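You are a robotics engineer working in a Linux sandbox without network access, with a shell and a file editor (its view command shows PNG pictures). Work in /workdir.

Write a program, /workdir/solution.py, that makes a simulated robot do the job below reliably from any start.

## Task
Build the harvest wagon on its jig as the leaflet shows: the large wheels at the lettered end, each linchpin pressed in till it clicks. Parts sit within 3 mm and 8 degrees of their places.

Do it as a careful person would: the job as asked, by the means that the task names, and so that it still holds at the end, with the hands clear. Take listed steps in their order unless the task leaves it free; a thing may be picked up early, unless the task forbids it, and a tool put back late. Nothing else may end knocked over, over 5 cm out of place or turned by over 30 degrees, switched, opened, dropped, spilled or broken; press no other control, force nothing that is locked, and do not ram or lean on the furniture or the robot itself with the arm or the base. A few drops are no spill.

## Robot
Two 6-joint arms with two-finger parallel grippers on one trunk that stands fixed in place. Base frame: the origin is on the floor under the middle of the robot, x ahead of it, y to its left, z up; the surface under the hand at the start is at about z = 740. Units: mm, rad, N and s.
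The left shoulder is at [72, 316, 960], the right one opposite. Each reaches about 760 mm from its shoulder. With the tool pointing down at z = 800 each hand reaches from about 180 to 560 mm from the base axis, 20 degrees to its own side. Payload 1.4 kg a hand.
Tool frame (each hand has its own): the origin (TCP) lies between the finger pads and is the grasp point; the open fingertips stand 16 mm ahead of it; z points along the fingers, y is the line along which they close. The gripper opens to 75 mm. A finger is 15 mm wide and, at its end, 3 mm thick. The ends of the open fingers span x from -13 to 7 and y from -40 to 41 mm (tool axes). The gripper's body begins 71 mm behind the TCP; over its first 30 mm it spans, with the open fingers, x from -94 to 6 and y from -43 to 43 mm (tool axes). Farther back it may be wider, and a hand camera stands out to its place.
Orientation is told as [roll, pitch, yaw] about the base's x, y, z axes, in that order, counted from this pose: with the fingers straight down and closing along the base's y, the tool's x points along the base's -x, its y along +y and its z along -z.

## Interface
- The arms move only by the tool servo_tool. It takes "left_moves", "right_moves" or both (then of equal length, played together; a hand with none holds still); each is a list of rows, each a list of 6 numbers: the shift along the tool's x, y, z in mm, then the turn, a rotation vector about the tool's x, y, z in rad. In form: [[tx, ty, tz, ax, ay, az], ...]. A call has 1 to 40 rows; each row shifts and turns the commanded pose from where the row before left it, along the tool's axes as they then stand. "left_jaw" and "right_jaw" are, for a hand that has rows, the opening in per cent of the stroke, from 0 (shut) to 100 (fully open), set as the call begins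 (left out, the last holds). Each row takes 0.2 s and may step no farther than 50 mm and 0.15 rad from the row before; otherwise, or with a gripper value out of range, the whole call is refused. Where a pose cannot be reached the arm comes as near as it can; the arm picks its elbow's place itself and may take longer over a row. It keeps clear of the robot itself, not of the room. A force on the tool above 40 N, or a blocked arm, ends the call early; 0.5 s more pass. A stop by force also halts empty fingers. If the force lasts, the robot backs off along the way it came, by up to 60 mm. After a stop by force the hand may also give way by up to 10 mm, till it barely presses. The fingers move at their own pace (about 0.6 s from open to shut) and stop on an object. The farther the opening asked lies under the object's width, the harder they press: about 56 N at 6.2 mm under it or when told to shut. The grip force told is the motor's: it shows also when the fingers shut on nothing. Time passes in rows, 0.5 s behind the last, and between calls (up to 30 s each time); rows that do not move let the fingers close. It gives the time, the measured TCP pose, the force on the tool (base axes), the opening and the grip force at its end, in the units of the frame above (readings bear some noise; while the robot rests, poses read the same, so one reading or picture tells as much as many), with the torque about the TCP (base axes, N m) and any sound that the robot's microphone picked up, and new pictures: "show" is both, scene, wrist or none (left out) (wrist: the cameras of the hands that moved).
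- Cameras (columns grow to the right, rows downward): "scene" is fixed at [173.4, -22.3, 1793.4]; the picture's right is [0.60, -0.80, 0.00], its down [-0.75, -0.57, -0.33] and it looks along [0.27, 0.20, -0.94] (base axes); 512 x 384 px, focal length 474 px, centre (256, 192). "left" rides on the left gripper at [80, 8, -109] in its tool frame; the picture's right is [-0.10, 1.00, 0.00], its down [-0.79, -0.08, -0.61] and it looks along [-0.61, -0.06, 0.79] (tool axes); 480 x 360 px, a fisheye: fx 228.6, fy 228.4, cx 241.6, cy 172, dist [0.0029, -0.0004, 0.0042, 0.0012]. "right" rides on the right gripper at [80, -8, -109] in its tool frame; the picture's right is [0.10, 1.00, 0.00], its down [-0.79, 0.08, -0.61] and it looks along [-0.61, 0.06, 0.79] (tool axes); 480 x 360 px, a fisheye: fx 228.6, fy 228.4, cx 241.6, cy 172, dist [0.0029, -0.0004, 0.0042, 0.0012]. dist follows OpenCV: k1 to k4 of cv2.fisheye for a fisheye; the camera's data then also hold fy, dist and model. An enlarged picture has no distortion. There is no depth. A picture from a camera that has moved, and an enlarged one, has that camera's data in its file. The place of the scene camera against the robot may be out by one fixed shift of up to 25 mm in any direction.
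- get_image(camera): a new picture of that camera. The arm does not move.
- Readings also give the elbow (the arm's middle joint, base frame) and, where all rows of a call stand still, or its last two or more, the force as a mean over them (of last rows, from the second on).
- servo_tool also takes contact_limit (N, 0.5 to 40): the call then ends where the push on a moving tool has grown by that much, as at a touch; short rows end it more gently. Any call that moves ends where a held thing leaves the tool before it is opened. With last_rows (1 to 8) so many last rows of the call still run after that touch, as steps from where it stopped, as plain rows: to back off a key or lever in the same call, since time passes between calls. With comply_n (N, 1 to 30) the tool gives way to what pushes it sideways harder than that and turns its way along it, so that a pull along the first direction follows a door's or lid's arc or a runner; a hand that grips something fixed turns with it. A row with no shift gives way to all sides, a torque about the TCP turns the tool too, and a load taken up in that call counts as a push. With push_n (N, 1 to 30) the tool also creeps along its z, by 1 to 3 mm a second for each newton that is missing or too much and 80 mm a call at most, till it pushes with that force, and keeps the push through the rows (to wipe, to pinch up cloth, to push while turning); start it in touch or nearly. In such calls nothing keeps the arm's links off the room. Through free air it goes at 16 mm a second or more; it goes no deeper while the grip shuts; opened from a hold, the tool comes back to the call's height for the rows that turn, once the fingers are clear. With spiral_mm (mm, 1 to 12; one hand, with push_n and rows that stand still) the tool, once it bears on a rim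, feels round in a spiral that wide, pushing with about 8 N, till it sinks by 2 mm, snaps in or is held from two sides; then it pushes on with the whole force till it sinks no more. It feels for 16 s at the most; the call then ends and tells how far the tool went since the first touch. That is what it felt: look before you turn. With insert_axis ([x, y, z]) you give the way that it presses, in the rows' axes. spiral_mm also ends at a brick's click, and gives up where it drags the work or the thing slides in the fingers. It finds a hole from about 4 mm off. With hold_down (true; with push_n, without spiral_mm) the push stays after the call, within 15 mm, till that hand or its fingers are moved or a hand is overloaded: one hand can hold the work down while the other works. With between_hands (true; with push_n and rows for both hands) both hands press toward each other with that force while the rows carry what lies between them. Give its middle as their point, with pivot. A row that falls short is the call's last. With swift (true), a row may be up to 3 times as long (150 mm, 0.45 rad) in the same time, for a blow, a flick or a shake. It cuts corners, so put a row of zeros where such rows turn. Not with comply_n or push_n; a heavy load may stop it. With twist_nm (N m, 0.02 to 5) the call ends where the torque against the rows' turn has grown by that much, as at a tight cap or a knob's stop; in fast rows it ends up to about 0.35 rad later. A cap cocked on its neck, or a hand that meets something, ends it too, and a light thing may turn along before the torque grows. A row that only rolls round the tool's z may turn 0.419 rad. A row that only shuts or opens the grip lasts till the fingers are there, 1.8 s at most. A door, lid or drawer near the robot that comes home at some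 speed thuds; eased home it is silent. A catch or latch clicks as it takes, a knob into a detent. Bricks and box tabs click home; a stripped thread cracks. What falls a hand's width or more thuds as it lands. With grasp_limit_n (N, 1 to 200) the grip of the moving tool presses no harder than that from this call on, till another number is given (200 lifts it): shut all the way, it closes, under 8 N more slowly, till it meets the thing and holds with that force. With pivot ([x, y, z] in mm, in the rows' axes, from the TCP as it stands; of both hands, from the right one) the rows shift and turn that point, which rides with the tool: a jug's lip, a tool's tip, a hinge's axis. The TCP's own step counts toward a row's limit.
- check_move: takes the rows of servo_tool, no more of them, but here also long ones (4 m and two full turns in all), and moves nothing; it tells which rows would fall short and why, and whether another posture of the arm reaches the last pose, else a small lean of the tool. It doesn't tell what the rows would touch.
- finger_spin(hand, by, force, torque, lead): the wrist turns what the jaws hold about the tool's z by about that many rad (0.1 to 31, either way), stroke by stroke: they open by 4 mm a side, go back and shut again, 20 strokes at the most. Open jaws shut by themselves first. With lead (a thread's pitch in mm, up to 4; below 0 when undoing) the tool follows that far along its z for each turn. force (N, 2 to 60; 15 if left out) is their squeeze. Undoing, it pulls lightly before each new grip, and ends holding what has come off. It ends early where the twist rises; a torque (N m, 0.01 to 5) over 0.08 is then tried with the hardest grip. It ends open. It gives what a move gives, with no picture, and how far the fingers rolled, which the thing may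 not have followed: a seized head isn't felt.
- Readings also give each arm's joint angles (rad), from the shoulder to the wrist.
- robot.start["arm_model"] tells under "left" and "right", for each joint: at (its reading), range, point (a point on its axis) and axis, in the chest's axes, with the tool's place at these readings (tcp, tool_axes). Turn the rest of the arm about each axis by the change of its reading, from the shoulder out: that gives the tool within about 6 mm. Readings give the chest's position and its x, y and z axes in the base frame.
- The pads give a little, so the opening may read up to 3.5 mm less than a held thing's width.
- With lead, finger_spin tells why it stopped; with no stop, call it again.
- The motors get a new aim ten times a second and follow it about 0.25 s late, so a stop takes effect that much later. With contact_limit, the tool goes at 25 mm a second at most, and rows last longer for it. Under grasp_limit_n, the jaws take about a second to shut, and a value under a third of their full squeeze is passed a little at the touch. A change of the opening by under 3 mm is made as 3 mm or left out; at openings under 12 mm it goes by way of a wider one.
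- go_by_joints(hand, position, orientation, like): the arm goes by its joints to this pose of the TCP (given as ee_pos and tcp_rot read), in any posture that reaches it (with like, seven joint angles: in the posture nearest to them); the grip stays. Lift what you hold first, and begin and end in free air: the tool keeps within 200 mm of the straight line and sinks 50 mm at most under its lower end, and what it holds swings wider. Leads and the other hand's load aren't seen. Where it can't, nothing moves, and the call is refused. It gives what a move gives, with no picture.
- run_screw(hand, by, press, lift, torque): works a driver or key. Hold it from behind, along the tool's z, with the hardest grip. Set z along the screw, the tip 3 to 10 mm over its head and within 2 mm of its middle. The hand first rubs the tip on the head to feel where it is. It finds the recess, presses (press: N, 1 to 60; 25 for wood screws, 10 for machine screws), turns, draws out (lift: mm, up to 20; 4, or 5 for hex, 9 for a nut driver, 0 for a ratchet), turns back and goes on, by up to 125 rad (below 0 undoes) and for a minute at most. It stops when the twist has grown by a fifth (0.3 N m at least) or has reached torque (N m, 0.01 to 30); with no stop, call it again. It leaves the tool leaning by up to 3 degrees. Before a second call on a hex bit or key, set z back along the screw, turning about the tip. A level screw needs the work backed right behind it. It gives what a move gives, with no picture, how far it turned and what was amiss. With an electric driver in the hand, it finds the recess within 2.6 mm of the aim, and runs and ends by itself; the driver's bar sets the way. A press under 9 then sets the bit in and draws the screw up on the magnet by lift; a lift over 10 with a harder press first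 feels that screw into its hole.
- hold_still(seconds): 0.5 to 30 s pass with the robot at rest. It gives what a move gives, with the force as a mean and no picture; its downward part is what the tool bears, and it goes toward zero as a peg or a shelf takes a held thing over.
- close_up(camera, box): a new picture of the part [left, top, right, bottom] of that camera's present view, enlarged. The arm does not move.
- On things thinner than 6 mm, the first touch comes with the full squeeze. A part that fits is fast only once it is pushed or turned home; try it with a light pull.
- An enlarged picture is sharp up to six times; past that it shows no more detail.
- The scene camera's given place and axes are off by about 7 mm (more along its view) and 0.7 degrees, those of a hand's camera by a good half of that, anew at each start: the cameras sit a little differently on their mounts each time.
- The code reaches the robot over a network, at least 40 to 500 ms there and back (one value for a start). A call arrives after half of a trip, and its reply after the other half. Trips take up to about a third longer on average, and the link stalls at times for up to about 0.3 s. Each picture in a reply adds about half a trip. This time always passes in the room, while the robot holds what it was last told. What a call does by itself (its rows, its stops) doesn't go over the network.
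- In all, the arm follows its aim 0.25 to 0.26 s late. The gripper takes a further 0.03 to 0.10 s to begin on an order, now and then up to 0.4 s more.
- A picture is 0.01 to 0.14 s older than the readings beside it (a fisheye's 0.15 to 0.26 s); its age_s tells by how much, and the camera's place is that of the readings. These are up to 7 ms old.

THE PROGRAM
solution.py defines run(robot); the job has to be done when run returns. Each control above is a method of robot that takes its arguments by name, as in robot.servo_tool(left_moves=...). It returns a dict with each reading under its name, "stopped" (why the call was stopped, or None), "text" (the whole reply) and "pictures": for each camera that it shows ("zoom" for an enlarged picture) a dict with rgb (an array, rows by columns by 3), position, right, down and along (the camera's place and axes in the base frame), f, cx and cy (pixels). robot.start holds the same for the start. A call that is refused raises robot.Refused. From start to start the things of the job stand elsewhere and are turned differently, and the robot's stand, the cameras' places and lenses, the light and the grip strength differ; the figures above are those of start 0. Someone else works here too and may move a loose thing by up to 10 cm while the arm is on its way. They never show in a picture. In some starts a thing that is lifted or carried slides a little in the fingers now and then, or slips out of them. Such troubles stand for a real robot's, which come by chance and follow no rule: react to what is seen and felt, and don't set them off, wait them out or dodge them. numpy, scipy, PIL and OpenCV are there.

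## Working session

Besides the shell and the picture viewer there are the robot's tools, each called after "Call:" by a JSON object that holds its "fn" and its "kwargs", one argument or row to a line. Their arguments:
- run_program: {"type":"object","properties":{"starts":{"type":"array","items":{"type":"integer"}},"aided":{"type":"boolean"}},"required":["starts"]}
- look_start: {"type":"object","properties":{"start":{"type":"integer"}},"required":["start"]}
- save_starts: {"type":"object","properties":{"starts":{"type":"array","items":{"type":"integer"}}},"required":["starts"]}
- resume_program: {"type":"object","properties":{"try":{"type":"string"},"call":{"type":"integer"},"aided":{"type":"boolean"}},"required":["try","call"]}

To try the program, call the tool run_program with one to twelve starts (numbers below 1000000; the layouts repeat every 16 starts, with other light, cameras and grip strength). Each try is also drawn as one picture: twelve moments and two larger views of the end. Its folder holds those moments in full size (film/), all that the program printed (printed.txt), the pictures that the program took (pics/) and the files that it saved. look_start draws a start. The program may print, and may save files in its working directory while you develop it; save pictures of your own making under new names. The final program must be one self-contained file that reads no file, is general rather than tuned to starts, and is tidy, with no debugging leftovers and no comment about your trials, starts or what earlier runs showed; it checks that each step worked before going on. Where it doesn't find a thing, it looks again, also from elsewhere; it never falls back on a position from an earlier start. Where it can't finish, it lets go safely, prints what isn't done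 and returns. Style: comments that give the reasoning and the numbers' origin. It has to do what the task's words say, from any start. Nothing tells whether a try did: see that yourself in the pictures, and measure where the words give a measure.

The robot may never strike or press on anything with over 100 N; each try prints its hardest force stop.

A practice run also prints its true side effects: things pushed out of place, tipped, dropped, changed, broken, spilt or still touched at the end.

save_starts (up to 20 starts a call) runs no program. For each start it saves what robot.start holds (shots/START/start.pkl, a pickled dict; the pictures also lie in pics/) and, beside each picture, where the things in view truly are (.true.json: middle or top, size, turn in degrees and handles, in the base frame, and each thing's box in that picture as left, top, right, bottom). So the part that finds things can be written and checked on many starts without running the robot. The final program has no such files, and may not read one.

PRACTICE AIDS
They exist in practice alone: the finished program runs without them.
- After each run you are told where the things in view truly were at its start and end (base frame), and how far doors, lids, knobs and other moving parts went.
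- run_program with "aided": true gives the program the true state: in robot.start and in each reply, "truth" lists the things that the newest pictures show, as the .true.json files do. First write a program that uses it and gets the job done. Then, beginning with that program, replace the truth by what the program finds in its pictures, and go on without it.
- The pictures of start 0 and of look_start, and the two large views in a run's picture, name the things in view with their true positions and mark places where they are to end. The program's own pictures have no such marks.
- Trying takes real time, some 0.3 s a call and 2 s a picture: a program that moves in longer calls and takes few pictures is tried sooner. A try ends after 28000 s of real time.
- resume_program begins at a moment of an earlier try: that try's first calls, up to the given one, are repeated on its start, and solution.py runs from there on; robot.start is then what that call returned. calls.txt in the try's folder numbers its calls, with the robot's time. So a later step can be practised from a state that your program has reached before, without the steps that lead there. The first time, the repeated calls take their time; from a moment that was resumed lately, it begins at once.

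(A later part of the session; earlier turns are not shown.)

```bash
cd /workdir; cat src/job.py
```

```text
# ----------------------------------------------------------------------------------------------------- the job

COUNTER = KEEL + 3   # so far beyond the wagon's middle the other hand holds it down while a pin is pressed
LEVERAGE = (PIN_HOLE - KEEL) / (COUNTER + KEEL)   # its share of the force, by the levers about the keel's near edge


def places(wagon):
    """The leaflet's steps, in order."""
    steps, sides = [], (('left', 1), ('right', -1))
    for kind, end in ((LARGE, 'rear'), (SMALL, 'front')):
        x, z = AXLES[kind.name]
        steps += [(f'{end} {side} wheel', kind, shift((x, s * WHEEL_HOME, z)) @ ON_AXLE, -s * Y,
                   AXLE_END + HUB - WHEEL_HOME) for side, s in sides]
        steps += [(f'{end} {side} linchpin', PIN, shift((x, s * PIN_HOLE, z + AXLE_RADIUS)), -Z, 13,
                   [(k * x, -s * COUNTER, BED_TOP) for k in (-1, -0.75, -0.15, 0.15)]) for side, s in sides]
    steps.append(('pumpkin', PUMPKIN, shift(BED_TOP * Z), -Z, 14.5))
    steps += [(f'{side} stake side', SIDE, shift((0, s * SOCKETS[1], BED_TOP - 13.4)), -Z, 13.4) for side, s in sides]
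    return [Place(wagon, *step) for step in steps]


# What a camera misjudges is distance, so a part that misses its hole is tried again this much farther off (mm).
TRIALS = (0, 0, 1.2, -1.2, 0, 2.4, -2.4, 0.6, -0.6, 1.8, -1.8, 3.2, -3.2)
ATTEMPTS = 7   # for each step


class Job(Cell):

    def __init__(self, robot):
        super().__init__(robot)
        self.steps, self.slides = [], 0

    # ---- getting about

    def travel(self, hand, T, opening=None):
        hand.correct(inv(hand.trim))
        hand.haven = None
        if opening is not None and opening < hand.opening - 3:
            hand.jaws(opening)
        hand.follow(Space(hand).route(hand.joints_for(T), max(hand.opening, opening or 0)), opening)
        hand.haven = T

    def park(self, hand):
        if length(hand.tool[:3, 3] - parking(hand)[:3, 3]) > 30:
            self.travel(hand, parking(hand))
        hand.haven = None

    # ---- getting ready

    def look_round(self):
        scene = Eye(self.robot, 'scene', None)
        self.find_wagon(scene.lens)
        if self.wagon is None:
            self.uncover_wagon(scene)
        self.find_leaflet(scene.lens)
        for hand in self.hands:
            self.park(hand)
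        picture = scene.wide()   # now that no arm is in its way
        self.find_wagon(picture)
        pictures = [picture, scene.zoom(apply(self.wagon, 50 * Z), 330)]
        # The scene camera may be out by 32 mm and 0.7 degrees.
        if not self.sight_wagon(pictures, (20, 20, 20, 0.012, 0.012, 0.012), 25):
            raise Trouble('the wagon is not seen well enough')
        self.scene = Eye(self.robot, 'scene', picture.camera)
        self.find_leaflet(picture)
        self.survey(self.scene, picture)
        say('scene missed', [k.name for k in self.missing()])  #D

    def uncover_wagon(self, scene):
        """An arm may hide the wagon. Both draw up and back to their shoulders, and all three cameras look."""
        for inward in (0, 25, -25):
            for hand in self.hands:
                T, y = hand.tool, 1.1 * SHOULDER[hand.side][1]
                hand.glide(shift(max(980 - T[2, 3], 0) * Z) @ T, shift((250, y, 1010)) @ turn(Z, -np.sign(y) * inward) @ pose(DOWN),
                           step=30)
            for eye in [scene] + [hand.eye() for hand in self.hands]:
                self.find_wagon(eye.wide())
                if self.wagon is not None:
                    return
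        raise Trouble('the wagon was not found')

    def measure(self, hand):
        """Looks at the wagon from postures as unlike as may be, since the joints' readings are some degrees off."""
        centre, visited, tips = apply(self.wagon, 50 * Z), [], []
        for _ in range(10):
            choice = np.array(list(itertools.islice(viewpoints(hand, centre, (340, 410, 480), 29), 150)))
            weights = (2, 2, 2, 1, 1, 0.5)
            novelty = cdist(hand.joints_for(choice) * weights, np.reshape(visited, (-1, 6)) * weights).min(1, initial=9)
            self.travel(hand, choice[novelty.argmax()], 75)
            hand.shake(size=0.6)
            visited.append(hand.q)
            wide = hand.eye().wide()
            fit = self.sight_wagon([wide], (20, 20, 20, 0.05, 0.05, 0.05), 25 if len(tips) > 1 else 60)
            if fit:
                hand.correct(inv(fit.motion))
                fit = self.sight_wagon([wide, hand.eye().zoom(centre, 280)], (10, 10, 10, 0.03, 0.03, 0.03), 0)
                hand.correct(inv(hand.trim))
            if fit:
                self.sightings.append((hand, hand.q, wide.camera, fit.covariance))
                tips.append(hand.view_fingertips())
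                done = len(tips) >= 4 and hand.place_camera(tips)
                self.calibrate()
                self.survey(Eye(self.robot, hand.side, wide.camera), wide)
                if done:
                    return self.park(hand)
        raise Trouble(f'the {hand.side} arm could not be calibrated')

    def search(self, kinds):
        """Seeks missing things of these kinds with the scene camera, then with a hand's from spot after spot."""
        if set(kinds) & set(self.missing()):
            self.survey(self.scene, self.scene.wide())
        for x, y in itertools.product((-150, 0, 150), (140, -140, 280, -320)):
            spot = apply(self.wagon, (x, y, 0))
            hand = self.hands[int(spot[1] < 0)]
            T = next(viewpoints(hand, spot, (260, 320), 29), None) if set(kinds) & set(self.missing()) else None
            if T is not None:
                say('search', x, y, [k.name for k in self.missing()])  #D
                self.park(self.other(hand))
                self.travel(hand, T, None if hand.held else 75)
                self.survey(hand.eye(), hand.eye().wide())
        for hand in self.hands:
            if not hand.held:
                self.park(hand)

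    # ---- looking closely

    def look_at(self, hand, thing, search):
        """Refits a thing that the hand is about to take, and tells how far it was off. The hand's error is in that."""
        picture = hand.eye().zoom(thing.centre, 2 * (thing.kind.shape.radius + search) + 10)
        fit = Fit([picture], [thing.body], self.scenery(thing), thing.centre, (6, 6, 3, 0.03, 0.03, 0.1), search=search,
                  rounds=(8, 5, 3, 1.5))
        if fit.agreement < 0.45:
            self.things.remove(thing)
            raise Trouble(f'the {thing.kind.name} is not where it was')
        thing.pose = fit.motion @ thing.pose

    def check_grip(self, hand, pictures):
        """Fits the held thing. The pads fix it along their closing line; it can slide and turn between them."""
        thing = hand.held
        fit = Fit(pictures, [thing.body], self.scenery(thing), apply(thing.pose, hand.point),
                  (2, 0.4, 2, 0.02, 0.1, 0.02), hand.tool[:3, :3], search=4, rounds=(8, 5, 3, 1.5))
        if fit.count < 12 or fit.agreement < 0.45:
            return
        hand.grip = inv(hand.tool) @ fit.motion @ thing.pose
        hand.carry()
        say('   grip', apply(hand.grip, hand.point), np.degrees(rotvec((hand.grip @ hand.nominal)[:3, :3])))  #D

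    def inspect(self, hand):
        self.check_grip(hand, [hand.eye().zoom(hand.held.centre, 2 * hand.held.kind.shape.radius + 20)])

    def look_in(self, hand, spot, search, witness=None):
        """One view of both the wagon and the held part, so that the camera's own errors cancel.

        A single view tells distance to 2 mm only; the camera of a `witness` hand adds what is missing.
        """
        eye, thing = hand.eye(), hand.held
        pictures = [eye.wide()]
        if thing:
            pictures.append(eye.zoom((spot + thing.centre) / 2, 2 * thing.kind.shape.radius + 40))
        fit = Fit(pictures, [(WAGON, self.wagon)], self.scenery(WAGON), spot, (4, 4, 4, 0.02, 0.02, 0.02), search=search,
                  rounds=(8, 5, 3, 1.5))
        if fit.agreement < 0.5:
            raise Trouble('the wagon is not seen well enough')
        hand.correct(inv(fit.motion))
        if thing:
            pictures[1].camera = hand.tool @ hand.mount
            if witness and witness.eye().sees(thing.centre):
                self.look_in(witness, spot, search)
                pictures.append(witness.eye().zoom(thing.centre, 60))
            self.check_grip(hand, pictures[1:])

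    # ---- taking and passing on

    def close_on(self, hand, thing, grasp, tool):
        hand.settle(thing.pose @ tool, 1.3, 0.6)
        say('   at', twist_of(inv(thing.pose @ tool) @ hand.tool, PINCH * Z))  #D
        hand.jaws(0)
        say('   opening', hand.opening, grasp.width)  #D
        if not hand.feels(grasp):
            raise Trouble(f'the fingers missed the {thing.kind.name}')
        hand.hold(thing, grasp, tool)

    def take(self, thing, hand, grasp, tool, opening):
        say('pick', thing.kind.name, thing.centre, hand.side, 'lean', np.degrees(np.arccos(-(thing.pose @ tool)[2, 2])).round(), grasp.point, grasp.width)  #D
        self.park(self.other(hand))
        self.travel(hand, backed(thing.pose @ tool), opening)
        hand.shake()
        self.look_at(hand, thing, 10)
        hand.settle(thing.pose @ tool @ shift(-15 * Z))
        self.look_at(hand, thing, 3)
        self.close_on(hand, thing, grasp, tool)
        hand.haven = lifted(hand.tool)

    def let_go(self, hand):
        hand.jaws(hand.grasp.release)
        hand.held, hand.haven = None, backed(hand.tool)
        hand.glide(hand.haven)

    def make_room(self):
        """A pin that lies against the block leaves no room for a finger, so the block is drawn 20 mm away from it.
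        Twice that is still within the 5 cm by which things may end out of place."""
        for block, pin in itertools.product(self.all_of(BLOCK), self.all_of(PIN)):
            if pin.gap_to(block) < 12 and pin.centre[2] < TABLE + 12 and self.slides < 2:
                at = apply(inv(block.pose), pin.centre)[:2]
                away = shift(20 * block.pose[:3, :2] @ unit(np.clip(at, (-85, -20), (85, 20)) - at))
                pick = Plan(self, block, Place(np.eye(4), 'block', BLOCK, away @ block.pose, -Z, 0)).picking(0, block.pose)
                if pick:
                    self.take(block, *pick[1:])
                    hand, self.slides = pick[1], self.slides + 1
                    try:
                        hand.creep([away @ hand.tool], 2)
                    finally:
                        self.let_go(hand)
                    self.look_at(hand, block, 20)
                    return True
        return False

    def line_up(self, giver, taker, search):
        """The taker looks at the thing and the giver at the taker's fingertips: each view gives the other's depth."""
        thing, spread = giver.held, np.diag([3.0, 3, 3, 0.01, 0.01, 0.01]) ** 2
        picture = taker.eye().zoom(thing.centre, 2 * (thing.kind.shape.radius + search) + 10)
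        fit = Fit([picture], [thing.body], self.scenery(thing), thing.centre, spread, search=search, rounds=(8, 5, 3, 1.5))
        if fit.agreement > 0.45:
            taker.correct(inv(fit.motion))
            spread = fit.covariance + spread / 100
        elif search > 10:
            raise Trouble(f'the {taker.side} hand does not see the {thing.kind.name}')
        if search < 10 and thing.kind is PIN:
            bodies = taker.bodies(fingers=TIPS)
            fit = Fit([giver.eye().zoom(apply(taker.tool, PINCH * Z), 60)], bodies[:2], self.scenery(taker) + bodies[2:],
                      thing.centre, spread, search=search, rounds=(8, 5, 3, 1.5))
            if fit.agreement > 0.6 and fit.count > 15:
                taker.correct(fit.motion)

    def hand_over(self, giver, G, grasp, tool):
        thing, taker = giver.held, self.other(giver)
        say('hand over', G[:3, 3], 'leans', [np.degrees(np.arccos(-T[2, 2])).round() for T in (G, G @ giver.grip @ tool)], grasp.point, grasp.width)  #D
        self.park(taker)
        self.travel(giver, G)
        giver.shake()
        self.inspect(giver)
        self.travel(taker, backed(thing.pose @ tool), grasp.opening)
        taker.shake()
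        for mm, search in ((STAND_OFF, 12), (22, 4), (8, 2)):
            if mm < STAND_OFF:
                taker.settle(thing.pose @ tool @ shift(-mm * Z))
            self.line_up(giver, taker, search)
        self.close_on(taker, thing, grasp, tool)
        giver.held, taker.haven = None, None
        self.let_go(giver)
        self.park(giver)
        self.inspect(taker)

    def lay_down(self, plan, hand):
        """It may roll or topple there, so it is forgotten and has to be found anew."""
        thing, T = hand.held, plan.resting(hand)
        self.park(self.other(hand))
        say('lay down', apply(T @ hand.grip, hand.held.kind.shape.centre))  #D
        self.travel(hand, lifted(T))
        hand.creep([shift(-2 * Z) @ T], 3)
        self.things.remove(thing)
        self.let_go(hand)

    # ---- putting in place

    def steady(self, hand, T):
        """Sets the shut fingertips on the wagon and leaves them bearing on it."""
        spot = apply(T, TIP)
        say('steady', hand.side, apply(inv(self.wagon), spot), 'lean', np.degrees(np.arccos(-T[2, 2])).round())  #D
        self.travel(hand, lifted(T), 0)
        hand.shake()
        self.look_in(hand, spot, 8)
        hand.settle(shift(9 * Z) @ T, 2.0)
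        hand.creep([shift(-2 * Z) @ T], 1.5)
        q = hand.joints_for(T)
        hand.play(list(np.linspace(hand.aim, q + hand.lead + hand.push(q, -5 * Z), 5)[1:]))
        say('   bear', apply(inv(self.wagon) @ hand.tool, TIP), 'force', hand.force)  #D

    def insert(self, plan, hand, T):
        place, thing, holder = plan.place, plan.thing, self.other(hand) if plan.place.counter else None
        home = T @ hand.grip
        spot = apply(place.short_of(home, place.depth), thing.kind.nose(home, place.way))
        say('insert', place.name, hand.side, 'lean', np.degrees(np.arccos(-T[2, 2])).round(), 'q', hand.joints_for(T))  #D

        def tool(short):
            return place.short_of(home, short) @ inv(hand.grip)

        self.travel(hand, place.lane(T)[-1])
        if holder:
            self.steady(holder, plan.at_place[hand][0])
        hand.shake()
        self.look_in(hand, spot, 8)
        for trial in TRIALS:
            hand.haven = tool(place.depth + 6)
            hand.settle(hand.haven)
            self.look_in(hand, spot, 2, holder)
            place.miss(thing, home)  #D
            offset = shift(trial * unit(place.across(spot - (hand.tool @ hand.mount)[:3, 3])))
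            hand.creep([offset @ tool(place.depth + 3), offset @ tool(place.depth - 9)], 0.6)
            place.miss(thing, home)  #D
            self.look_in(hand, spot, 3)
            off, short = place.miss(thing, home)
            if short < place.depth - 0.8 and length(off) < 2.5 + abs(trial) / 2:
                hand.correct(shift(-off))   # the hole now tells where the part is
                if self.press_home(place, hand, holder, home, spot):
                    break
            say('   NOT IN')  #D
            hand.glide(place.short_of(hand.tool, place.depth + 7 - place.miss(thing, home)[1]), step=4)
        else:
            raise Trouble(f'the {place.name} does not go in')
        thing.mounted, place.thing = True, thing
        self.let_go(hand)
        self.look_at(hand, thing, 3)
        place.miss(thing, home)  #D
        thing.pose = home
        if holder:
            holder.relax()
            holder.glide(lifted(holder.tool))

    def press_home(self, place, hand, holder, home, spot):
        """Presses in strokes, each firmer than the last: a pin till it clicks, another part till it is seen to be home."""
        thing, clicks = hand.held, self.clicks
        for force in (4, 18, 24, FIRMEST, FIRMEST) if holder else (3, 8):
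            ways = {hand: hand.stroke(hand.joints_for(home @ inv(hand.grip)), force * place.way)}
            if holder:
                ways[holder] = holder.stroke(holder.aim - holder.lead, -LEVERAGE * force * Z)
            self.play(ways)
            say('   stroke', force, hand.force, holder and holder.force)  #D
            if self.clicks > clicks:
                return True
            self.look_in(hand, spot, 3)
            off, short = place.miss(thing, home)
            if length(off) > 2.5 or short > place.depth - 3.5:
                return False
            if not holder and short < 1:
                return True
        return not holder and short < 2

    def choose(self, place):
        """The plan and the pick for the part that needs the fewest handovers; among those, the nearest and easiest."""
        plans = [Plan(self, thing, place) for thing in self.all_of(place.kind) if not thing.mounted]
        for passes in (*range(PASSES + 1), None):
            options = [(plan, pick) for plan in plans if (pick := plan.picking(passes, plan.thing.pose))]
            if options:
                return min(options, key=lambda o: o[1][0] + length(o[0].thing.centre - place.pose[:3, 3]) / 100)
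        if place.kind is PIN and self.make_room():
            return self.choose(place)
        raise Trouble(f'no {place.kind.name} can be found and reached')

    def fit_part(self, place):
        """Brings one part to its place, taking up the work wherever an earlier attempt left it."""
        if place.thing in self.things:
            return
        hand = next((hand for hand in self.hands if hand.held), None)
        if hand:
            plan = Plan(self, hand.held, place)
            hand.held.setbacks += 1
            if hand.held.setbacks > 2:   # it may not lie in the fingers as it seems to
                self.lay_down(plan, hand)
                raise Trouble(f'the {place.kind.name} has to be taken anew')
        else:
            if place.kind in self.missing():
                self.search([place.kind])
            plan, (_, hand, *grip) = self.choose(place)
            self.take(plan.thing, hand, *grip)
            hand.glide(hand.haven)
        self.inspect(hand)
        for passes in range(PASSES, -1, -1):
            hand = next(hand for hand in self.hands if hand.held)
            T = plan.placing(hand, inv(hand.grip), hand.grasp.release, 1)[1]
            if T is not None:
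                return self.insert(plan, hand, T)
            meeting = next(filter(None, (plan.meeting(hand, hand.grasp, hand.grip, n + 1) for n in range(passes))), None)
            if not meeting:
                break
            self.hand_over(hand, *meeting)
        self.lay_down(plan, hand)
        raise Trouble(f'the {place.kind.name} has to be taken anew')

    # ---- the whole job

    def recover(self):
        """After trouble: finds out what the hands still hold, looks for what is gone and takes the hands back."""
        for hand in self.hands:
            if hand.held and not hand.feels(hand.grasp):
                self.things.remove(hand.held)
                hand.held = None
        for hand in sorted(self.hands, key=lambda hand: not hand.held):   # the hand that holds the wagon goes last
            haven, hand.haven = hand.haven, None
            if haven is not None:
                hand.failed.append(haven)
                hand.relax()
                if not hand.held:
                    hand.jaws(max(hand.opening + 5, 12.5))
                hand.glide(haven, step=5)
        for hand in self.hands:
            if self.missing():
                self.survey(hand.eye(), hand.eye().wide())
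        for hand in sorted(self.hands, key=lambda hand: bool(hand.held)):
            self.park(hand)
            hand.renew_command()

    def persist(self, name, step, *arguments):
        for attempt in range(ATTEMPTS):
            try:
                if attempt and self.scene:
                    self.recover()
                return step(*arguments)
            except Trouble as trouble:
                print(f'{name}: {trouble}')
                say('TROUBLE', name, trouble)  #D
                snap(self, 'trouble')  #D
        raise Trouble(f'gave up on the {name}')

    def review(self):
        """Looks the wagon over from above, and forgets a part that is in plain view and yet not there."""
        for hand in self.hands:
            self.park(hand)
        picture = self.scene.zoom(apply(self.wagon, 50 * Z), 280)
        for thing in [thing for thing in self.things if thing.mounted]:
            fit = Fit([picture], [thing.body], self.scenery(thing), thing.centre, (1.5, 1.5, 1.5, 0.02, 0.02, 0.02), search=2)
            say('review', thing.kind.name, round(fit.agreement, 2), round(fit.score, 2), fit.count, fit.expected, twist_of(fit.motion, thing.centre)[:3])  #D
            if fit.expected > 20 and fit.agreement < 0.3:
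                self.things.remove(thing)

    def build(self):
        self.persist('first look', self.look_round)
        self.steps = places(self.wagon)
        for hand in self.hands:
            self.persist('calibration', self.measure, hand)
        self.persist('search', self.search, NEEDED)
        snap(self, 'prep')  #D
        for _ in range(2):   # the second round makes good what the review found amiss
            for place in self.undone():
                say('=====', place.name)  #D
                self.persist(place.name, self.fit_part, place)
                snap(self, self.steps.index(place))  #D
            self.persist('review', self.review)

    def undone(self):
        return [place for place in self.steps if place.thing not in self.things]

    def stand_down(self):
        """Lays down what is still held and takes the hands clear."""
        self.recover()
        for hand in self.hands:
            if hand.held:
                self.lay_down(Plan(self, hand.held, self.undone()[0]), hand)
                self.park(hand)


def run(robot):
    job = Job(robot)
    try:
        job.build()
    except Trouble as trouble:
        print(trouble)
        if job.scene:
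            with contextlib.suppress(Trouble):
                job.persist('way back', job.stand_down)
    undone = [place.name for place in job.undone()] if job.steps else ['everything']
    print('Not done: ' + ', '.join(undone) if undone else 'The wagon is built.')
```

```bash
cd /workdir; cat src/hand.py src/kin.py
```

```text
# ---------------------------------------------------------------------------------------------------- the arms

STIFFNESS = np.array([80, 80, 80, 10, 10, 10.0])      # N m/rad, from the joints' lag when pressing on the table
DITHER = np.array([10, 15, 17, 15, 13, 10]) / 1000    # rad; about twice the lag that friction leaves
SIGNS = np.array(list(itertools.product((1,), *5 * [(1, -1)])))
HAND_MASS_CENTRE = np.array([-44.0, 0, -90])
# An arm's errors in rad: six joint offsets, six sags for a metre of the hand's lever, three tilts of the camera.
# The sags are those of this kind of arm, measured by its camera; the calibration refines all fifteen.
USUAL_ERRORS = np.r_[np.zeros(6), 0, 0.026, 0.005, 0.058, 0.058, 0, np.zeros(3)]
ERROR_SPREAD = np.r_[np.full(6, 0.04), 1e-4, 0.012, 0.012, 0.03, 0.03, 1e-4, np.full(3, 0.008)]
LINK_RADIUS = 42.0
KNOB = np.array([1.15 * unit(v) for v in itertools.product((-1, 0, 1), repeat=3) if any(v)])   # holds a unit ball


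class Eye:
    """A camera where it stands now. Its pictures hold for as long as nothing moves."""

    def __init__(self, robot, name, camera):
        self.robot, self.name = robot, name
        self.lens = Picture(robot.start['pictures'][name], camera)

    def sees(self, point):
        return self.lens.inside(self.lens.project(point), 10)[0]

    def wide(self):
        return Picture(self.robot.get_image(camera=self.name)['pictures'][self.name], self.lens.camera)

    def zoom(self, point, size):
        """An enlarged picture, `size` mm across at that point; beyond six times or 5 px/mm it would tell no more."""
        lens = self.lens
        width = np.clip(max(size, 96) * lens.scale(point), lens.size[0] / 6, 240)
        half = np.array([width, width if lens.fisheye else 0.75 * width]) / 2
        middle = np.clip(lens.project(point)[0], half, lens.size - half)
        reply = self.robot.close_up(camera=self.name, box=[int(v) for v in np.r_[middle - half, middle + half]])
        return Picture(reply['pictures']['zoom'], lens.camera)


class Hand:
    """One arm with its gripper and camera. `q` are the joints as read, `tool` is where the TCP truly is."""

    def __init__(self, cell, side):
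        self.cell, self.robot, self.side = cell, cell.robot, side
        self.errors = USUAL_ERRORS
        self.trim = np.eye(4)            # what the last look added to that; it holds near where it was taken
        self.held = self.grip = None     # the thing in the fingers and its pose in the tool's frame
        self.grasp = None
        self.haven = None                # a free pose to which it can go straight back from where it works
        self.failed = []                 # the havens from which a step went wrong
        self.read(self.robot.start)
        self.rest()
        self.seat = inv(forward(side, self.q)) @ Picture(self.robot.start['pictures'][side]).told

    def read(self, reply):
        def value(name):
            return reply[f'{self.side}_{name}']

        R = Rotation.from_euler('xyz', value('tcp_rot')).as_matrix() @ DOWN
        self.q = backward(self.side, pose(R, value('ee_pos')))
        self.opening, self.force = value('opening'), np.array(value('ft_force'))

    def rest(self):
        """At the start and after a stop the robot's commanded pose is the measured one."""
        self.aim, self.lead, self.command = self.q, np.zeros(6), forward(self.side, self.q)

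    def renew_command(self):
        """Gives the present aim as an absolute pose, since after a shortfall the commanded one is known roughly only."""
        T = forward(self.side, self.aim)
        at, angles = T[:3, 3].round(1), Rotation.from_matrix(T[:3, :3] @ DOWN).as_euler('xyz').round(3)
        with contextlib.suppress(self.robot.Refused):
            self.cell.read(self.robot.go_by_joints(hand=self.side, position=at.tolist(), orientation=angles.tolist(),
                                                   like=np.insert(self.aim, 2, 0).tolist()))
            self.command = pose(Rotation.from_euler('xyz', angles).as_matrix() @ DOWN, at)

    # ---- where it is

    def levers(self, q):
        points, axes, T = chain(self.side, q)
        return (np.cross(apply(T, HAND_MASS_CENTRE) - points, -Z) * axes).sum(1) / 1000

    def bend(self, q):
        """By how much the true joint angles differ from the readings q."""
        return self.errors[:6] + self.errors[6:12] * self.levers(q)

    def tool_at(self, q):
        return self.trim @ self.cell.base @ forward(self.side, q + self.bend(q))

    @property
    def tool(self):
        return self.tool_at(self.q)

    @property
    def mount(self):
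        """The camera's pose on the tool. It is tilted about the fingertips, which so keep their place in its view."""
        return motion(np.r_[0, 0, 0, self.errors[12:]], PINCH * Z) @ self.seat

    def joints_for(self, T):
        """The readings at which the tool truly has this pose. For a stack of poses the sag is taken as it is now."""
        q = backward(self.side, inv(self.trim @ self.cell.base) @ T)
        return q - self.bend(q - self.errors[:6] if q.ndim == 1 else self.q)

    def jacobian(self, q, centre):
        """The twist about `centre` for a radian of each joint."""
        points, axes, _ = chain(self.side, q)
        return np.c_[np.cross(axes, centre - points), axes].T

    def links(self, q):
        """The ends of the upper arm, of the forearm and of the roll motor, which sticks out ahead of the wrist."""
        points, axes, _ = chain(self.side, q + self.bend(self.q))
        motor = points[4] - 70 * axes[4] * SENSE[self.side][4]
        return apply(self.cell.base, [points[1:3], points[2:4], [points[4], motor]])

    def balls(self, q, opening):
        """The gripper and the links beyond the elbow, as the planner tests them against the room."""
        centres = np.vstack([np.linspace(*ends, n) for ends, n in zip(self.links(q)[1:], (8, 3))])
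        return np.vstack([carried(self.tool_at(q), gripper_balls(opening)), np.insert(centres, 3, LINK_RADIUS, 1)])

    def bodies(self, q=None, fingers=FINGERS):
        q = self.q if q is None else q
        links = Shape([Solid((ends[:, None] + LINK_RADIUS * KNOB).reshape(-1, 3)) for ends in self.links(q)])
        return gripper(self.tool_at(q), self.opening, fingers) + [(links, np.eye(4))]

    def eye(self):
        return Eye(self.robot, self.side, self.tool @ self.mount)

    def view_fingertips(self):
        return Eye(self.robot, self.side, self.seat).zoom(PINCH * Z, 110)

    def place_camera(self, pictures):
        """Corrects the camera's place on the hand by pictures of the open fingertips. Tells whether they were seen."""
        fit = Fit(pictures, gripper(np.eye(4), self.opening, TIPS)[:2], [], PINCH * Z, (6, 6, 6, 0.003, 0.003, 0.003),
                  search=8, rounds=(8, 5, 3, 2))
        if fit.agreement > 0.6:
            self.seat = inv(fit.motion) @ self.seat
        return fit.agreement > 0.6

    def correct(self, by):
        """Takes in that the hand truly lies this motion away from where it was believed to be."""
        self.trim = by @ self.trim
        self.carry()

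    def carry(self):
        if self.held:
            self.held.pose = self.tool @ self.grip

    def feels(self, grasp):
        """Whether the opening is that of this grasp; the pads give by up to 3.5 mm."""
        return max(grasp.width - 4, 0.5) < self.opening < grasp.width + 2

    def hold(self, thing, grasp, tool):
        """Closing centres the thing and squares it to the pads, so it lies much as planned."""
        self.held, self.grasp, self.grip = thing, grasp, inv(tool)
        self.point = apply(tool @ inv(grasp.tool), grasp.point)
        self.nominal = tool  #D
        self.carry()

    # ---- how it moves

    def rows(self, aims):
        """The joints' aims as rows of servo_tool, whose limits are 50 mm and 0.15 rad a row."""
        rows = []
        for q in np.clip(aims, LOWEST + 0.01, HIGHEST - 0.01):
            for T in between(self.command, forward(self.side, q), 49, 0.149):
                # The robot takes rows to 0.1 mm; rounding them here keeps count of its commanded pose.
                step = inv(self.command) @ T
                by, about = step[:3, 3].round(1), rotvec(step[:3, :3]).round(4)
                rows.append([*by.tolist(), *about.tolist()])
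                self.command = self.command @ pose(rot(about), by)
        self.aim = aims[-1]
        return rows

    def play(self, aims, opening=None):
        jaw = {} if opening is None else {f'{self.side}_jaw': float(np.clip(opening / 0.75, 0, 100))}
        self.cell.play({self: aims}, **jaw)

    def jaws(self, opening):
        """Three still rows give the fingers their 0.6 s."""
        self.play([self.aim] * 3, opening)

    def follow(self, joints, opening=None):
        """Goes through these readings in turn, at about 200 mm/s."""
        aims = [self.aim]
        for q in joints:
            start, goal = aims[-1], q + self.lead
            way = length(forward(self.side, goal)[:3, 3] - forward(self.side, start)[:3, 3])
            aims += list(np.linspace(start, goal, int(max(way / 35, np.abs(goal - start).max() / 0.11)) + 2)[1:])
            aims.append(goal)   # a still row, so that the corner isn't cut
        self.play(aims[1:], opening)

    def line(self, poses, step):
        """The aims for straight ways through these poses, `step` mm a row."""
        way = [self.tool]
        for T in poses:
            way += between(way[-1], T, step, step / 100)
        joints = [self.joints_for(T) for T in way[1:]]
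        if room(np.array(joints)).min() < -0.05:
            raise Trouble(f'the {self.side} arm cannot reach that far')
        return [q + self.lead for q in joints]

    def glide(self, *poses, step=10, opening=None):
        self.play(self.line(poses, step), opening)

    def dither(self):
        """A swing of every joint, with the signs that move the fingertips least."""
        J = self.jacobian(self.q, apply(forward(self.side, self.q), PINCH * Z))[:3]
        return min(DITHER * SIGNS, key=lambda swing_: length(J @ swing_))

    def shake(self, before=(), size=1.0):
        """Friction lets the joints stick up to 10 mrad short; a fading shake leaves each in the middle of that band."""
        aim, dither, n = before[-1] if len(before) else self.aim, size * self.dither(), 2 * int(8 * size)
        self.play(list(before) + [aim + dither * (1 - i / n) * (-1) ** i for i in range(n + 1)])

    def settle(self, T, within=1.3, size=1.0):
        """Goes there as exactly as the readings allow; a third of what is still missing is added to the aim's lead."""
        aims, goal = self.line([T], 10), self.joints_for(T)
        for _ in range(2):
            self.shake(aims, size)
            self.lead = np.clip(self.lead + 0.35 * (goal - self.q), -0.04, 0.04)
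            say('      settle', apply(self.tool, PINCH * Z) - apply(T, PINCH * Z), 'lead', (self.lead * 1e3).round(1))  #D
            if length(apply(self.tool, PINCH * Z) - apply(T, PINCH * Z)) < within:
                break
            aims = [goal + self.lead]

    def creep(self, poses, step):
        """Goes through these poses, `step` mm a row, shaking lightly all the way so that chamfers can guide the part."""
        aims, dither = self.line(poses, step), 0.5 * self.dither()
        self.shake([q + dither * (-1) ** i for i, q in enumerate(aims[:-1])] + aims[-1:], 0.5)

    def relax(self):
        """Takes all push off: the aim returns to where the joints are."""
        self.shake(list(np.linspace(self.aim, self.q + self.lead, 4)[1:]), 0.4)

    def push(self, q, force):
        """By how much each joint's aim has to lead for the fingertips to exert this force vector.

        Shifting the aim straight along the force instead would twist the soft wrist and push sideways as well.
        """
        return force @ self.jacobian(q, apply(forward(self.side, q), TIP))[:3] / 1000 / STIFFNESS

    def stroke(self, end, force):
        """Aims that lead on to the readings `end`, rise to this force beyond them, dwell and come back."""
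        peak, dither = end + self.lead + self.push(end, force), 0.5 * self.dither()
        rise = [q + dither * (-1) ** i for i, q in enumerate(np.linspace(self.aim, peak, 13)[1:])]
        return rise + [peak] * 2 + list(np.linspace(peak, end + self.lead, 9)[1:])
"""Builds the harvest wagon on its jig, in the leaflet's order: large wheels, their linchpins, small wheels, their
linchpins, pumpkin, stake sides.

The wagon fixes the world frame. Every part is a small solid model whose edges are fitted to the pictures, and the
fits of the wagon calibrate both arms. Grasps and paths are planned against these models; the last millimetres are
steered by the hand's camera, and each step is checked by eye, by touch or by ear. Units: mm, rad, N.
"""
import contextlib
import functools
import itertools

import cv2
import numpy as np
from scipy.sparse.csgraph import dijkstra
from scipy.spatial import ConvexHull
from scipy.spatial.distance import cdist
from scipy.spatial.transform import Rotation


# ---------------------------------------------------------------------------------------------------- geometry

X, Y, Z = np.eye(3)
QUARTER = np.pi / 2
TABLE = 740.0                       # the table's top; the calibration takes up any difference
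DOWN = np.diag([-1.0, 1.0, -1.0])   # the tool's axes at roll = pitch = yaw = 0


class Trouble(Exception):
    """A step did not go as planned; the caller looks again and tries anew."""


def length(v):
    return float(np.sqrt(np.dot(v, v)))


def unit(v):
    return np.asarray(v, float) / length(v)


def rot(v):
    angle = length(v)
    K = np.array([[0, -v[2], v[1]], [v[2], 0, -v[0]], [-v[1], v[0], 0]])
    if angle < 1e-9:
        return np.eye(3) + K
    return np.eye(3) + np.sin(angle) / angle * K + (1 - np.cos(angle)) / angle ** 2 * K @ K


def rotvec(R):
    return Rotation.from_matrix(R).as_rotvec()


def pose(R=np.eye(3), at=(0, 0, 0)):
    T = np.eye(4)
    T[:3, :3], T[:3, 3] = R, at
    return T


def shift(by):
    return pose(at=by)


def turn(axis, degrees):
    return pose(rot(axis * np.radians(degrees)))


def inv(T):
    return pose(T[:3, :3].T, -T[:3, :3].T @ T[:3, 3])


def apply(T, points):
    """Points by one pose, or one point by a stack of poses."""
    return np.asarray(points, float) @ np.swapaxes(T[..., :3, :3], -1, -2) + T[..., :3, 3]


def motion(twist, centre):
    """The rigid motion that shifts `centre` by twist[:3] and turns about it by twist[3:]."""
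    R = rot(twist[3:])
    return pose(R, centre + twist[:3] - R @ centre)


def twist_of(M, centre):
    return np.r_[apply(M, centre) - centre, rotvec(M[:3, :3])]


def between(A, B, mm, rad):
    """Poses on the straight way from A (left out) to B, at most mm and rad apart."""
    twist = twist_of(B @ inv(A), A[:3, 3])
    n = int(np.ceil(max(length(twist[:3]) / mm, length(twist[3:]) / rad, 1e-6)))
    return [motion(twist * (i + 1) / n, A[:3, 3]) @ A for i in range(n)]


def swing(a, b):
    """The shortest rotation that takes direction a to direction b."""
    axis = np.cross(a, b)
    return rot(axis / (length(axis) + 1e-12) * np.arctan2(length(axis), np.dot(a, b)))


# -------------------------------------------------------------------------------------------------- kinematics
# Link lengths and ranges are those of robot.start["arm_model"]. Its third joint is fixed and left out here.

SHOULDER = {'left': np.array([60.0, 300.0, 960.0]), 'right': np.array([60.0, -300.0, 960.0])}
SENSE = {'left': np.array([-1, 1, 1, 1, -1, -1.0]), 'right': np.ones(6)}
UPPER_ARM, FOREARM, WRIST_LINK = 264.0, np.array([245.0, 0, 60]), 74.0
WRIST = np.array([44.0, 0, 166.3])  # from the wrist's centre to the TCP, in the tool's axes
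# The ranges stop short of a straight elbow and of the wrist's two singular ends.
LOWEST = np.array([-1.9, -1.45, 0.42, -1.536, 0.25, -2.059])
HIGHEST = np.array([1.9, 2.0, 3.0, 1.536, 2.89, 2.059])


def chain(side, q):
    """A point on each joint's axis, the axes, and the tool's pose."""
    s = SENSE[side]
    R = rot(Z * q[0] * s[0])
    points, axes = [SHOULDER[side]], [Z * s[0]]
    for link, angle in (((20, 0, 0), q[1]), (UPPER_ARM * Z, q[2] - QUARTER), (FOREARM, q[3] - QUARTER)):
        points.append(points[-1] + R @ link)
        axes.append(R[:, 1])
        R = R @ rot(Y * angle)
    points += 2 * [points[-1] - WRIST_LINK * R[:, 2]]
    axes.append(-R[:, 0] * s[4])
    R = R @ rot(-X * s[4] * (q[4] - QUARTER))
    axes.append(-R[:, 2] * s[5])
    R = R @ rot(-Z * s[5] * q[5]) @ DOWN
    return np.array(points), np.array(axes), pose(R, points[-1] + R @ WRIST)


def forward(side, q):
    return chain(side, q)[2]


def backward(side, T):
    """Joint angles (elbow up) for one pose or a stack of them; out of reach, the elbow comes out straight."""
    s = SENSE[side]
    x, y, z = np.moveaxis(T[..., :3, 3] - T[..., :3, :3] @ WRIST - SHOULDER[side], -1, 0)
    heading = np.arctan2(y, x)
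    N, cos, sin = T[..., :3, :3] @ DOWN, np.cos(heading)[..., None], np.sin(heading)[..., None]
    ahead, across = cos * N[..., 0, :] + sin * N[..., 1, :], cos * N[..., 1, :] - sin * N[..., 0, :]
    pitch = np.arctan2(ahead[..., 2], N[..., 2, 2])
    roll = -np.arcsin(np.clip(across[..., 2], -1, 1))
    spin = np.arctan2(across[..., 0], across[..., 1])
    r, h = np.hypot(x, y) - 20 + WRIST_LINK * np.sin(pitch), z + WRIST_LINK * np.cos(pitch)
    fore = length(FOREARM)
    bend = np.arccos(np.clip((r * r + h * h - UPPER_ARM ** 2 - fore ** 2) / (2 * UPPER_ARM * fore), -1, 1))
    lift = np.arctan2(r, h) - np.arctan2(fore * np.sin(bend), UPPER_ARM + fore * np.cos(bend))
    elbow = bend + np.arctan2(FOREARM[2], FOREARM[0])
    flex = (pitch - lift - elbow + 2 * np.pi) % (2 * np.pi) - np.pi
    return np.stack([heading * s[0], lift, elbow, flex, QUARTER - roll * s[4], -spin * s[5]], -1)


def room(q):
    """How far the joints are from the nearest end of their ranges."""
    return np.minimum(q - LOWEST, HIGHEST - q).min(-1)
```

```bash
cd /workdir; cat src/plan.py
```

```text
# ---------------------------------------------------------------------------------------------------- planning

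MARGIN = 18.0     # kept on long ways, where the arm trails and is known to a few millimetres only
STAND_OFF = 45.0  # a hand comes in and backs out by this much along its fingers
LIFT = 40.0
PASSES = 2        # the most handovers for one part
FIRMEST = 31.0    # N: push fits take up to 25 and the joints' friction some more; the robot stops at 40
GAZE = unit((-0.29, 0, 0.96))   # from the camera, in the tool's axes: near the picture's middle, clear of the fingers


def strain(hand, T):
    """How awkward each of a stack of tool poses is for the arm; infinite where it can't take them."""
    spare, lowest = room(hand.joints_for(T)), (T[..., 2, :3] @ PALM_CORNERS.T).min(-1) + T[..., 2, 3]
    cost = 0.1 / np.maximum(spare, 0.06) + 1.5 * (1 + T[..., 2, 2])
    for P in hand.failed:   # a pose within 80 mm and 18 degrees of one that did not work is the second choice
        cost += (np.linalg.norm(T[..., :3, 3] - P[:3, 3], axis=-1) < 80) & ((T[..., :3, :3] * P[:3, :3]).sum((-1, -2)) > 2.9)
    return np.where((spare > 0.06) & (lowest > TABLE), cost, np.inf)


def strain_pressing(hand, poses):
    """The same for pressing down from these poses: the aims have to lead far, and yet stay within their ranges."""
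    cost = strain(hand, poses)
    for i in cheapest(cost, None):
        q = hand.joints_for(poses[i])
        lead = hand.push(q, -FIRMEST * Z)
        cost[i] += 4 * length(lead) if room(q + lead) > 0.02 else np.inf
    return cost


def in_sight(camera, points, bodies, beyond):
    """The share of the points that the camera sees past the bodies, with so many mm free behind them."""
    rays = points - camera[:3, 3]
    distance = np.linalg.norm(rays, axis=1)
    return np.mean(cast(bodies, camera[:3, 3], rays / distance[:, None], -1e4)[0] > distance + beyond)


def cheapest(cost, most):
    """The indices of the finite costs, in rising order."""
    order = np.argsort(cost, axis=None)[:most]
    return [np.unravel_index(i, cost.shape) for i in order if np.isfinite(cost.flat[i])]


def attitudes(most_lean):
    """Tool orientations all round, the fingers leaning up to that many degrees from straight down."""
    leans = [rot(np.radians((a, b, 0))) for a, b in itertools.product(range(-90, 91, 15), repeat=2)
             if np.hypot(a, b) <= most_lean]
    return np.array([pose(R @ rot(Z * np.radians(yaw)) @ DOWN) for R in leans for yaw in range(0, 360, 20)])


def parking(hand):
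    """A tool pose out to the hand's own side, away from the other's work."""
    y = hand.cell.wagon[1, 3]
    return pose(DOWN, (250, np.clip(y + 370, 300, 520) if hand.side == 'left' else min(y - 420, -300), 1010))


def backed(T):
    return T @ shift(-STAND_OFF * Z)


def lifted(T):
    return shift(LIFT * Z) @ T


def aside(hand, T):
    return shift(np.sign(SHOULDER[hand.side][1]) * 90 * Y) @ T


class Space:
    """What one hand has to keep clear of. The other arm is taken as it stands, or with the tool pose given."""

    def __init__(self, hand, other_at=None, without=None, berth=0.0):
        cell, other = hand.cell, hand.cell.other(hand)
        self.hand, self.berth = hand, berth
        self.bodies = cell.bodies(hand.held, without) + cell.surroundings()
        self.other = other.bodies(None if other_at is None else other.joints_for(other_at))

    def clearance(self, q, opening, loaded=False):
        balls = self.hand.balls(q, opening)
        if loaded and self.hand.held:
            balls = np.vstack([balls, carried(self.hand.tool_at(q) @ self.hand.grip, self.hand.held.kind.balls)])
        return min(gap(balls, self.bodies), gap(balls, self.other) - self.berth)

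    def allows(self, poses, opening, margin=2.0):
        """Whether the hand can go straight through these poses. The first is the tightest and is tried first."""
        way = poses[:1]
        for T in poses[1:]:
            way += between(way[-1], T, 14, 0.2)
        joints = (self.hand.joints_for(T) for T in way)
        return all(room(q) > 0.02 and self.clearance(q, opening) > margin for q in joints)

    def route(self, goal, opening):
        """Joint readings that lead to `goal` by straight ways in joint space, round all that is in the way.

        Of a net of likely waypoints the shortest way is tried, and its first blocked leg is struck out.
        """
        hand = self.hand
        ends = [hand.q, goal]
        tips = [hand.tool_at(q) for q in ends]
        tight = [self.clearance(q, opening, True) for q in ends]

        def free(q):
            # An end may lie nearer to something than the margin; from there the way has to draw off.
            at = hand.tool_at(q)[:3, 3]
            need = min([MARGIN] + [c - 2 + length(at - T[:3, 3]) / 8 for c, T in zip(tight, tips)])
            return room(q) > -0.05 and self.clearance(q, opening, True) >= need

        @functools.cache
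        def passable(i, j):
            a, b = nodes[i], nodes[j]
            return all(map(free, np.linspace(a, b, int(np.abs(b - a) @ (500, 500, 450, 250, 180, 100) / 25) + 3)))

        nodes = ends
        if passable(0, 1):
            return [goal]
        random = np.random.default_rng(0)
        vias = [hand.joints_for(shift(way) @ T) for T in tips for way in
                (50 * Z, 110 * Z, 170 * Z, -60 * T[:3, 2], 100 * Z - 70 * X, *random.normal((0, 0, 40), 50, (12, 3)))]
        vias += [hand.joints_for(aside(hand, T)) for T in tips]
        vias += [ends[0] + (goal - ends[0]) * random.random() + random.normal((0, -0.3, 0, 0, 0, 0), 0.35)
                 for _ in range(50)]
        nodes = ends + [q for q in vias if room(q) > 0 and free(q)]
        far = cdist(*2 * [np.array(nodes) * (1, 1, 1, 0.5, 0.5, 0.3)]) + 0.15
        for _ in range(600):
            onward = dijkstra(far, indices=1, return_predecessors=True)[1]
            if onward[0] < 0:
                break
            way = [0]
            while way[-1] != 1:
                way.append(onward[way[-1]])
            legs = sorted((min(leg), max(leg)) for leg in zip(way, way[1:]))
            blocked = next((leg for leg in legs if not passable(*leg)), None)
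            if not blocked:
                return [nodes[i] for i in way[1:]]
            far[blocked] = far[blocked[::-1]] = np.inf
        raise Trouble(f'the {hand.side} arm finds no free way')


def viewpoints(hand, target, distances, margin):
    """Tool poses from which the hand's camera looks at `target`, the easiest first."""
    space = Space(hand)
    poses = np.concatenate([shift(target) @ attitudes(45) @ shift(-hand.mount[:3, 3] - d * GAZE) for d in distances])
    cost = strain(hand, poses)
    return (poses[i] for i in cheapest(cost, 600) if space.allows([poses[i]], 75, margin))


class Place:
    """Where a part is to end: it goes in along `way` and is `depth` mm in when it is home.

    A push down outside the keel would tip the wagon off its jig. So for such a place the other hand
    bears on one of the spots `counter`, which lie about over the keel's far edge.
    """

    def __init__(self, wagon, name, kind, T, way, depth, counter=()):
        self.name, self.kind, self.pose, self.way, self.depth = name, kind, wagon @ T, wagon[:3, :3] @ way, depth
        self.counter, self.thing = [apply(wagon, spot) for spot in counter], None

    def short_of(self, T, mm):
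        return shift(-mm * self.way) @ T

    def across(self, v):
        return v - (v @ self.way) * self.way

    def miss(self, thing, home):
        """How far the thing's leading end is off the way in (a vector), and how far short of home it is."""
        nose = thing.kind.nose(home, self.way)
        v = apply(thing.pose, nose) - apply(home, nose)
        say('   miss', self.across(v), 'short', round(-v @ self.way, 2), 'tilt', np.degrees(rotvec((thing.pose @ inv(home))[:3, :3])))  #D
        return self.across(v), -v @ self.way

    def lane(self, T):
        """From the tool's pose at home back to the mouth, to where the hand arrives."""
        mouth = self.short_of(T, self.depth + 5)
        return [T, mouth, shift(25 * Z) @ mouth]


class Plan:
    """The ways to bring a part to its place: straight from where it lies, or passed from hand to hand.

    A lying pin has to be turned upright, and one arm may reach a part while only the other reaches its place.
    """

    def __init__(self, cell, thing, place):
        self.cell, self.thing, self.place, self.kind, self.grasps = cell, thing, place, place.kind, place.kind.grasps
        self.tools = self.kind.alike[:, None] @ np.array([grasp.tool for grasp in self.grasps])
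        self.spaces = {hand: Space(hand, parking(cell.other(hand)), thing) for hand in cell.hands}
        self.own, self.rehearsed = np.array([grasp.cost for grasp in self.grasps]), {}
        # For each hand that may do the placing: the other's pose meanwhile, what that costs, and the room that it leaves.
        self.at_place = {hand: self.steadying(hand) if place.counter else (None, 0, self.spaces[hand]) for hand in cell.hands}
        # Two hands can hold a part at once if they take it far enough apart, or round a wide part.
        points, widths = (np.array([getattr(grasp, key) for grasp in self.grasps]) for key in ('point', 'width'))
        apart = np.where((cdist(points, points) > 15) | (widths > 30) | (widths > 30)[:, None], 0, np.inf)
        # onward[n]: for each hand and grasp, the least cost of all that follows with n handovers to come.
        self.onward = [{hand: self.own + [self.placing(hand, grasp.tool, grasp.release, 2.5)[0] for grasp in self.grasps]
                        for hand in cell.hands}]
        for _ in range(PASSES):
            self.onward.append({hand: self.own + (apart + self.onward[-1][cell.other(hand)]).min(1) for hand in cell.hands})

    # ---- at the place

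    def steadying(self, placer):
        """Finds a pose for the other hand with its shut fingertips on the wagon, its camera on the place and its bulk
        away from it."""
        holder, place = self.cell.other(placer), self.place
        tools = place.pose @ self.tools[::3, [grasp.width > 10 for grasp in self.grasps]]
        free = (tools[i] for i in cheapest(strain_pressing(placer, tools), None)
                if self.spaces[placer].allows(place.lane(tools[i]), 15, 2.5))
        heads = list(itertools.islice(free, 100))[::8]   # a sample of the placer's better poses
        poses = np.concatenate([shift(spot) @ attitudes(75) @ shift(-TIP) for spot in place.counter])
        apart = [np.linalg.norm((apply(poses, s.centre) - place.pose[:3, 3])[:, :2], axis=1) for s in PALM]
        pin = apply(place.short_of(place.pose, place.depth + 6), self.kind.balls[:, :3])
        cost = strain_pressing(holder, poses) + np.maximum(170 - np.min(apart, 0), 0) / 70
        for i in cheapest(cost, 600 if heads else 0):
            T, camera = poses[i], poses[i] @ holder.mount
            if (unit(pin[0] - camera[:3, 3]) @ camera[:3, 2] > 0.7 and in_sight(camera, pin, gripper(T, 0), 0) > 0.9
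                    and self.spaces[holder].allows([shift(12 * Z) @ T, lifted(T)], 0, 5)):
                space = Space(placer, T, self.thing, berth=10)
                if sum(space.allows([P, backed(P)], 15, 2.5) for P in heads) > len(heads) / 4:
                    return T, cost[i], space

    def placing(self, hand, tool, opening, margin):
        """The cost and the tool's pose at home, for a tool that has this pose in the part's frame."""
        if self.at_place[hand]:
            poses, (holding, extra, space) = self.place.pose @ self.kind.alike @ tool, self.at_place[hand]
            cost = extra + np.maximum((strain if holding is None else strain_pressing)(hand, poses),
                                      strain(hand, self.place.short_of(poses, self.place.depth)))
            for i in cheapest(cost, None):
                if all(space.allows(way, opening, margin) for way in ([poses[i], backed(poses[i])], self.place.lane(poses[i]))):
                    return cost[i], poses[i]
        return np.inf, None

    # ---- on the table

    def picking(self, passes, at):
        """How to take the thing from the pose `at`, so that so many handovers bring it home (None: take it anyhow).

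        Gives the cost, the hand, the grasp, the tool's pose in the thing's frame and the opening; or None.
        """
        hands, poses = self.cell.hands, at @ self.tools
        widths = np.array([grasp.width for grasp in self.grasps])
        digs = apply(poses, TIP)[..., 2] - np.abs(poses[..., 2, 1]) * (widths / 2 + 4) < TABLE
        cost = np.array([strain(hand, poses) + np.where(digs, np.inf, 0)
                         + (self.own if passes is None else self.onward[passes][hand]) for hand in hands])
        for h, i, g in cheapest(cost, 1500):
            T, hand, grasp, space = poses[i, g], hands[h], self.grasps[g], self.spaces[hands[h]]
            opening = next((o for o in (grasp.opening, grasp.width + 4)
                            if all(space.allows([T, P], o, 1.5) for P in (backed(T), lifted(T)))), None)
            if (opening and in_sight(T @ shift(-15 * Z) @ hand.mount, apply(at, self.near(i, grasp)), space.bodies, -1) > 0.5
                    and (passes is None or self.leads_home(hand, g, passes))):
                return cost[h, i, g], hand, grasp, self.tools[i, g], opening

    def near(self, i, grasp):
        """The points of the thing that a camera has to see for this grasp."""
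        points = apply(self.kind.alike[i], self.kind.balls[:, :3])
        return points[np.linalg.norm(self.kind.balls[:, :3] - grasp.point, axis=1) < grasp.width / 2 + 7]

    def resting(self, hand):
        """A tool pose that lays the held thing on a free spot, best one from which a way leads home."""
        space, balls = self.spaces[hand], self.kind.balls
        # The table's front edge is about 235 mm before the wagon's middle.
        spots = [apply(self.cell.wagon, (x, y, 0)) for x in range(-195, 120, 25) for y in range(-330, 300, 25)]
        spots = [spot for spot in spots if gap(np.r_[spot + 30 * Z, self.kind.shape.radius][None], self.cell.bodies(self.thing)) > 12]
        turns = np.concatenate([attitudes(60), [turn(Z, yaw) @ pose(hand.tool[:3, :3]) for yaw in range(0, 360, 20)]])
        centre = apply(turns @ hand.grip, self.kind.shape.centre)
        height = centre[:, 2] - (balls[:, :3] @ (turns @ hand.grip)[:, 2, :3].T + (turns @ hand.grip)[:, 2, 3]).min(0)
        turns[:, :3, 3] = np.outer(height + 0.5, Z) - centre
        poses = np.array([shift(spot) @ turns for spot in spots])
        cost = strain(hand, poses) + height + np.abs(poses[..., 1, 3]) / 200   # flat, and between the two arms
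        free = (poses[i] for i in cheapest(cost, 4000) if space.allows([poses[i], backed(poses[i])], hand.grasp.release, 1.5))
        free = list(itertools.islice(free, 200))[::20]
        if not free:
            raise Trouble(f'there is no free spot for the {self.kind.name}')
        return next((T for T in free if any(self.picking(n, T @ hand.grip) for n in range(PASSES + 1))), free[0])

    # ---- from hand to hand

    def leads_home(self, hand, g, passes):
        if passes and (hand, g, passes) not in self.rehearsed:
            self.rehearsed[hand, g, passes] = self.meeting(hand, self.grasps[g], inv(self.grasps[g].tool), passes)
        return not passes or self.rehearsed[hand, g, passes] is not None

    def meeting(self, giver, grasp, grip, passes):
        """The giver's pose, and the taker's grasp and pose in the thing's frame, for the first of so many handovers."""
        taker = self.cell.other(giver)
        spins = np.arange(0, len(self.tools), 2 if self.kind.round else 1)
        useful = np.isfinite(self.onward[passes - 1][taker])
        giving = gripper(np.eye(4), grasp.release)

        def fits(i, g):
            """The fingers pass each other, coming and going, and the taker sees its aim with no black finger behind."""
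            T, balls = grip @ self.tools[i, g], gripper_balls(self.grasps[g].opening)
            points = apply(grip, self.near(i, self.grasps[g]))
            return (all(in_sight(T @ shift(-mm * Z) @ taker.mount, points, giving, 300) > 0.45 for mm in (8, STAND_OFF))
                    and all(gap(carried(M, balls), giving) > 3 for mm in (0, 10, 25, STAND_OFF)
                            for M in (T @ shift(-mm * Z), shift(mm * Z) @ T)))

        pairs = [(i, g) for g in np.nonzero(useful)[0] for i in spins if fits(i, g)]
        if not pairs:
            return None
        i, g = np.transpose(pairs)
        relative, x = grip @ self.tools[i, g], self.cell.wagon[0, 3]
        for spot in ((max(x - 130, 370), 0, 880), (max(x - 130, 370), 0, 940), (max(x - 60, 420), 0, 980)):
            poses = shift(spot) @ attitudes(75) @ shift(-PINCH * Z)
            poses = poses[np.isfinite(strain(giver, poses))]
            cost = strain(giver, poses)[:, None] + strain(taker, poses[:, None] @ relative) + self.onward[passes - 1][taker][g]
            for n, in cheapest(cost.min(0), 60):
                for k, in cheapest(cost[:, n], 12):
                    if self.can_meet(giver, poses[k], grasp.release, grip, poses[k] @ relative[n], self.grasps[g[n]].opening):
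                        if self.leads_home(taker, g[n], passes - 1):
                            return poses[k], self.grasps[g[n]], self.tools[i[n], g[n]]
                        break

    def can_meet(self, giver, G, release, grip, T, opening):
        taker = self.cell.other(giver)
        # The robot guards its hands against each other by its readings, so they have to be apart there as well.
        as_read = [forward(hand.side, hand.joints_for(P)) for hand, P in ((giver, G), (taker, T))]
        balls, giving = gripper_balls(opening), gripper(as_read[0], release)
        if any(gap(carried(M, balls), giving) < 3 for mm in (0, 10, 25)
               for M in (as_read[1] @ shift(-mm * Z), shift(mm * as_read[0][:3, 2]) @ as_read[1])):
            return False
        for hand, P, other, width in ((taker, T, G, opening), (giver, G, T, release)):
            # Neither hand may be caught behind the other: each can back out and then draw off to its own side.
            space = Space(hand, other, self.thing)
            if not (space.allows([backed(P), aside(hand, backed(P))], width, 0.7 * MARGIN) and space.allows([P, backed(P)], width)):
                return False
        space = self.spaces[giver]
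        return min(space.clearance(giver.joints_for(G), release), gap(carried(G @ grip, self.kind.balls), space.bodies)) > MARGIN
```

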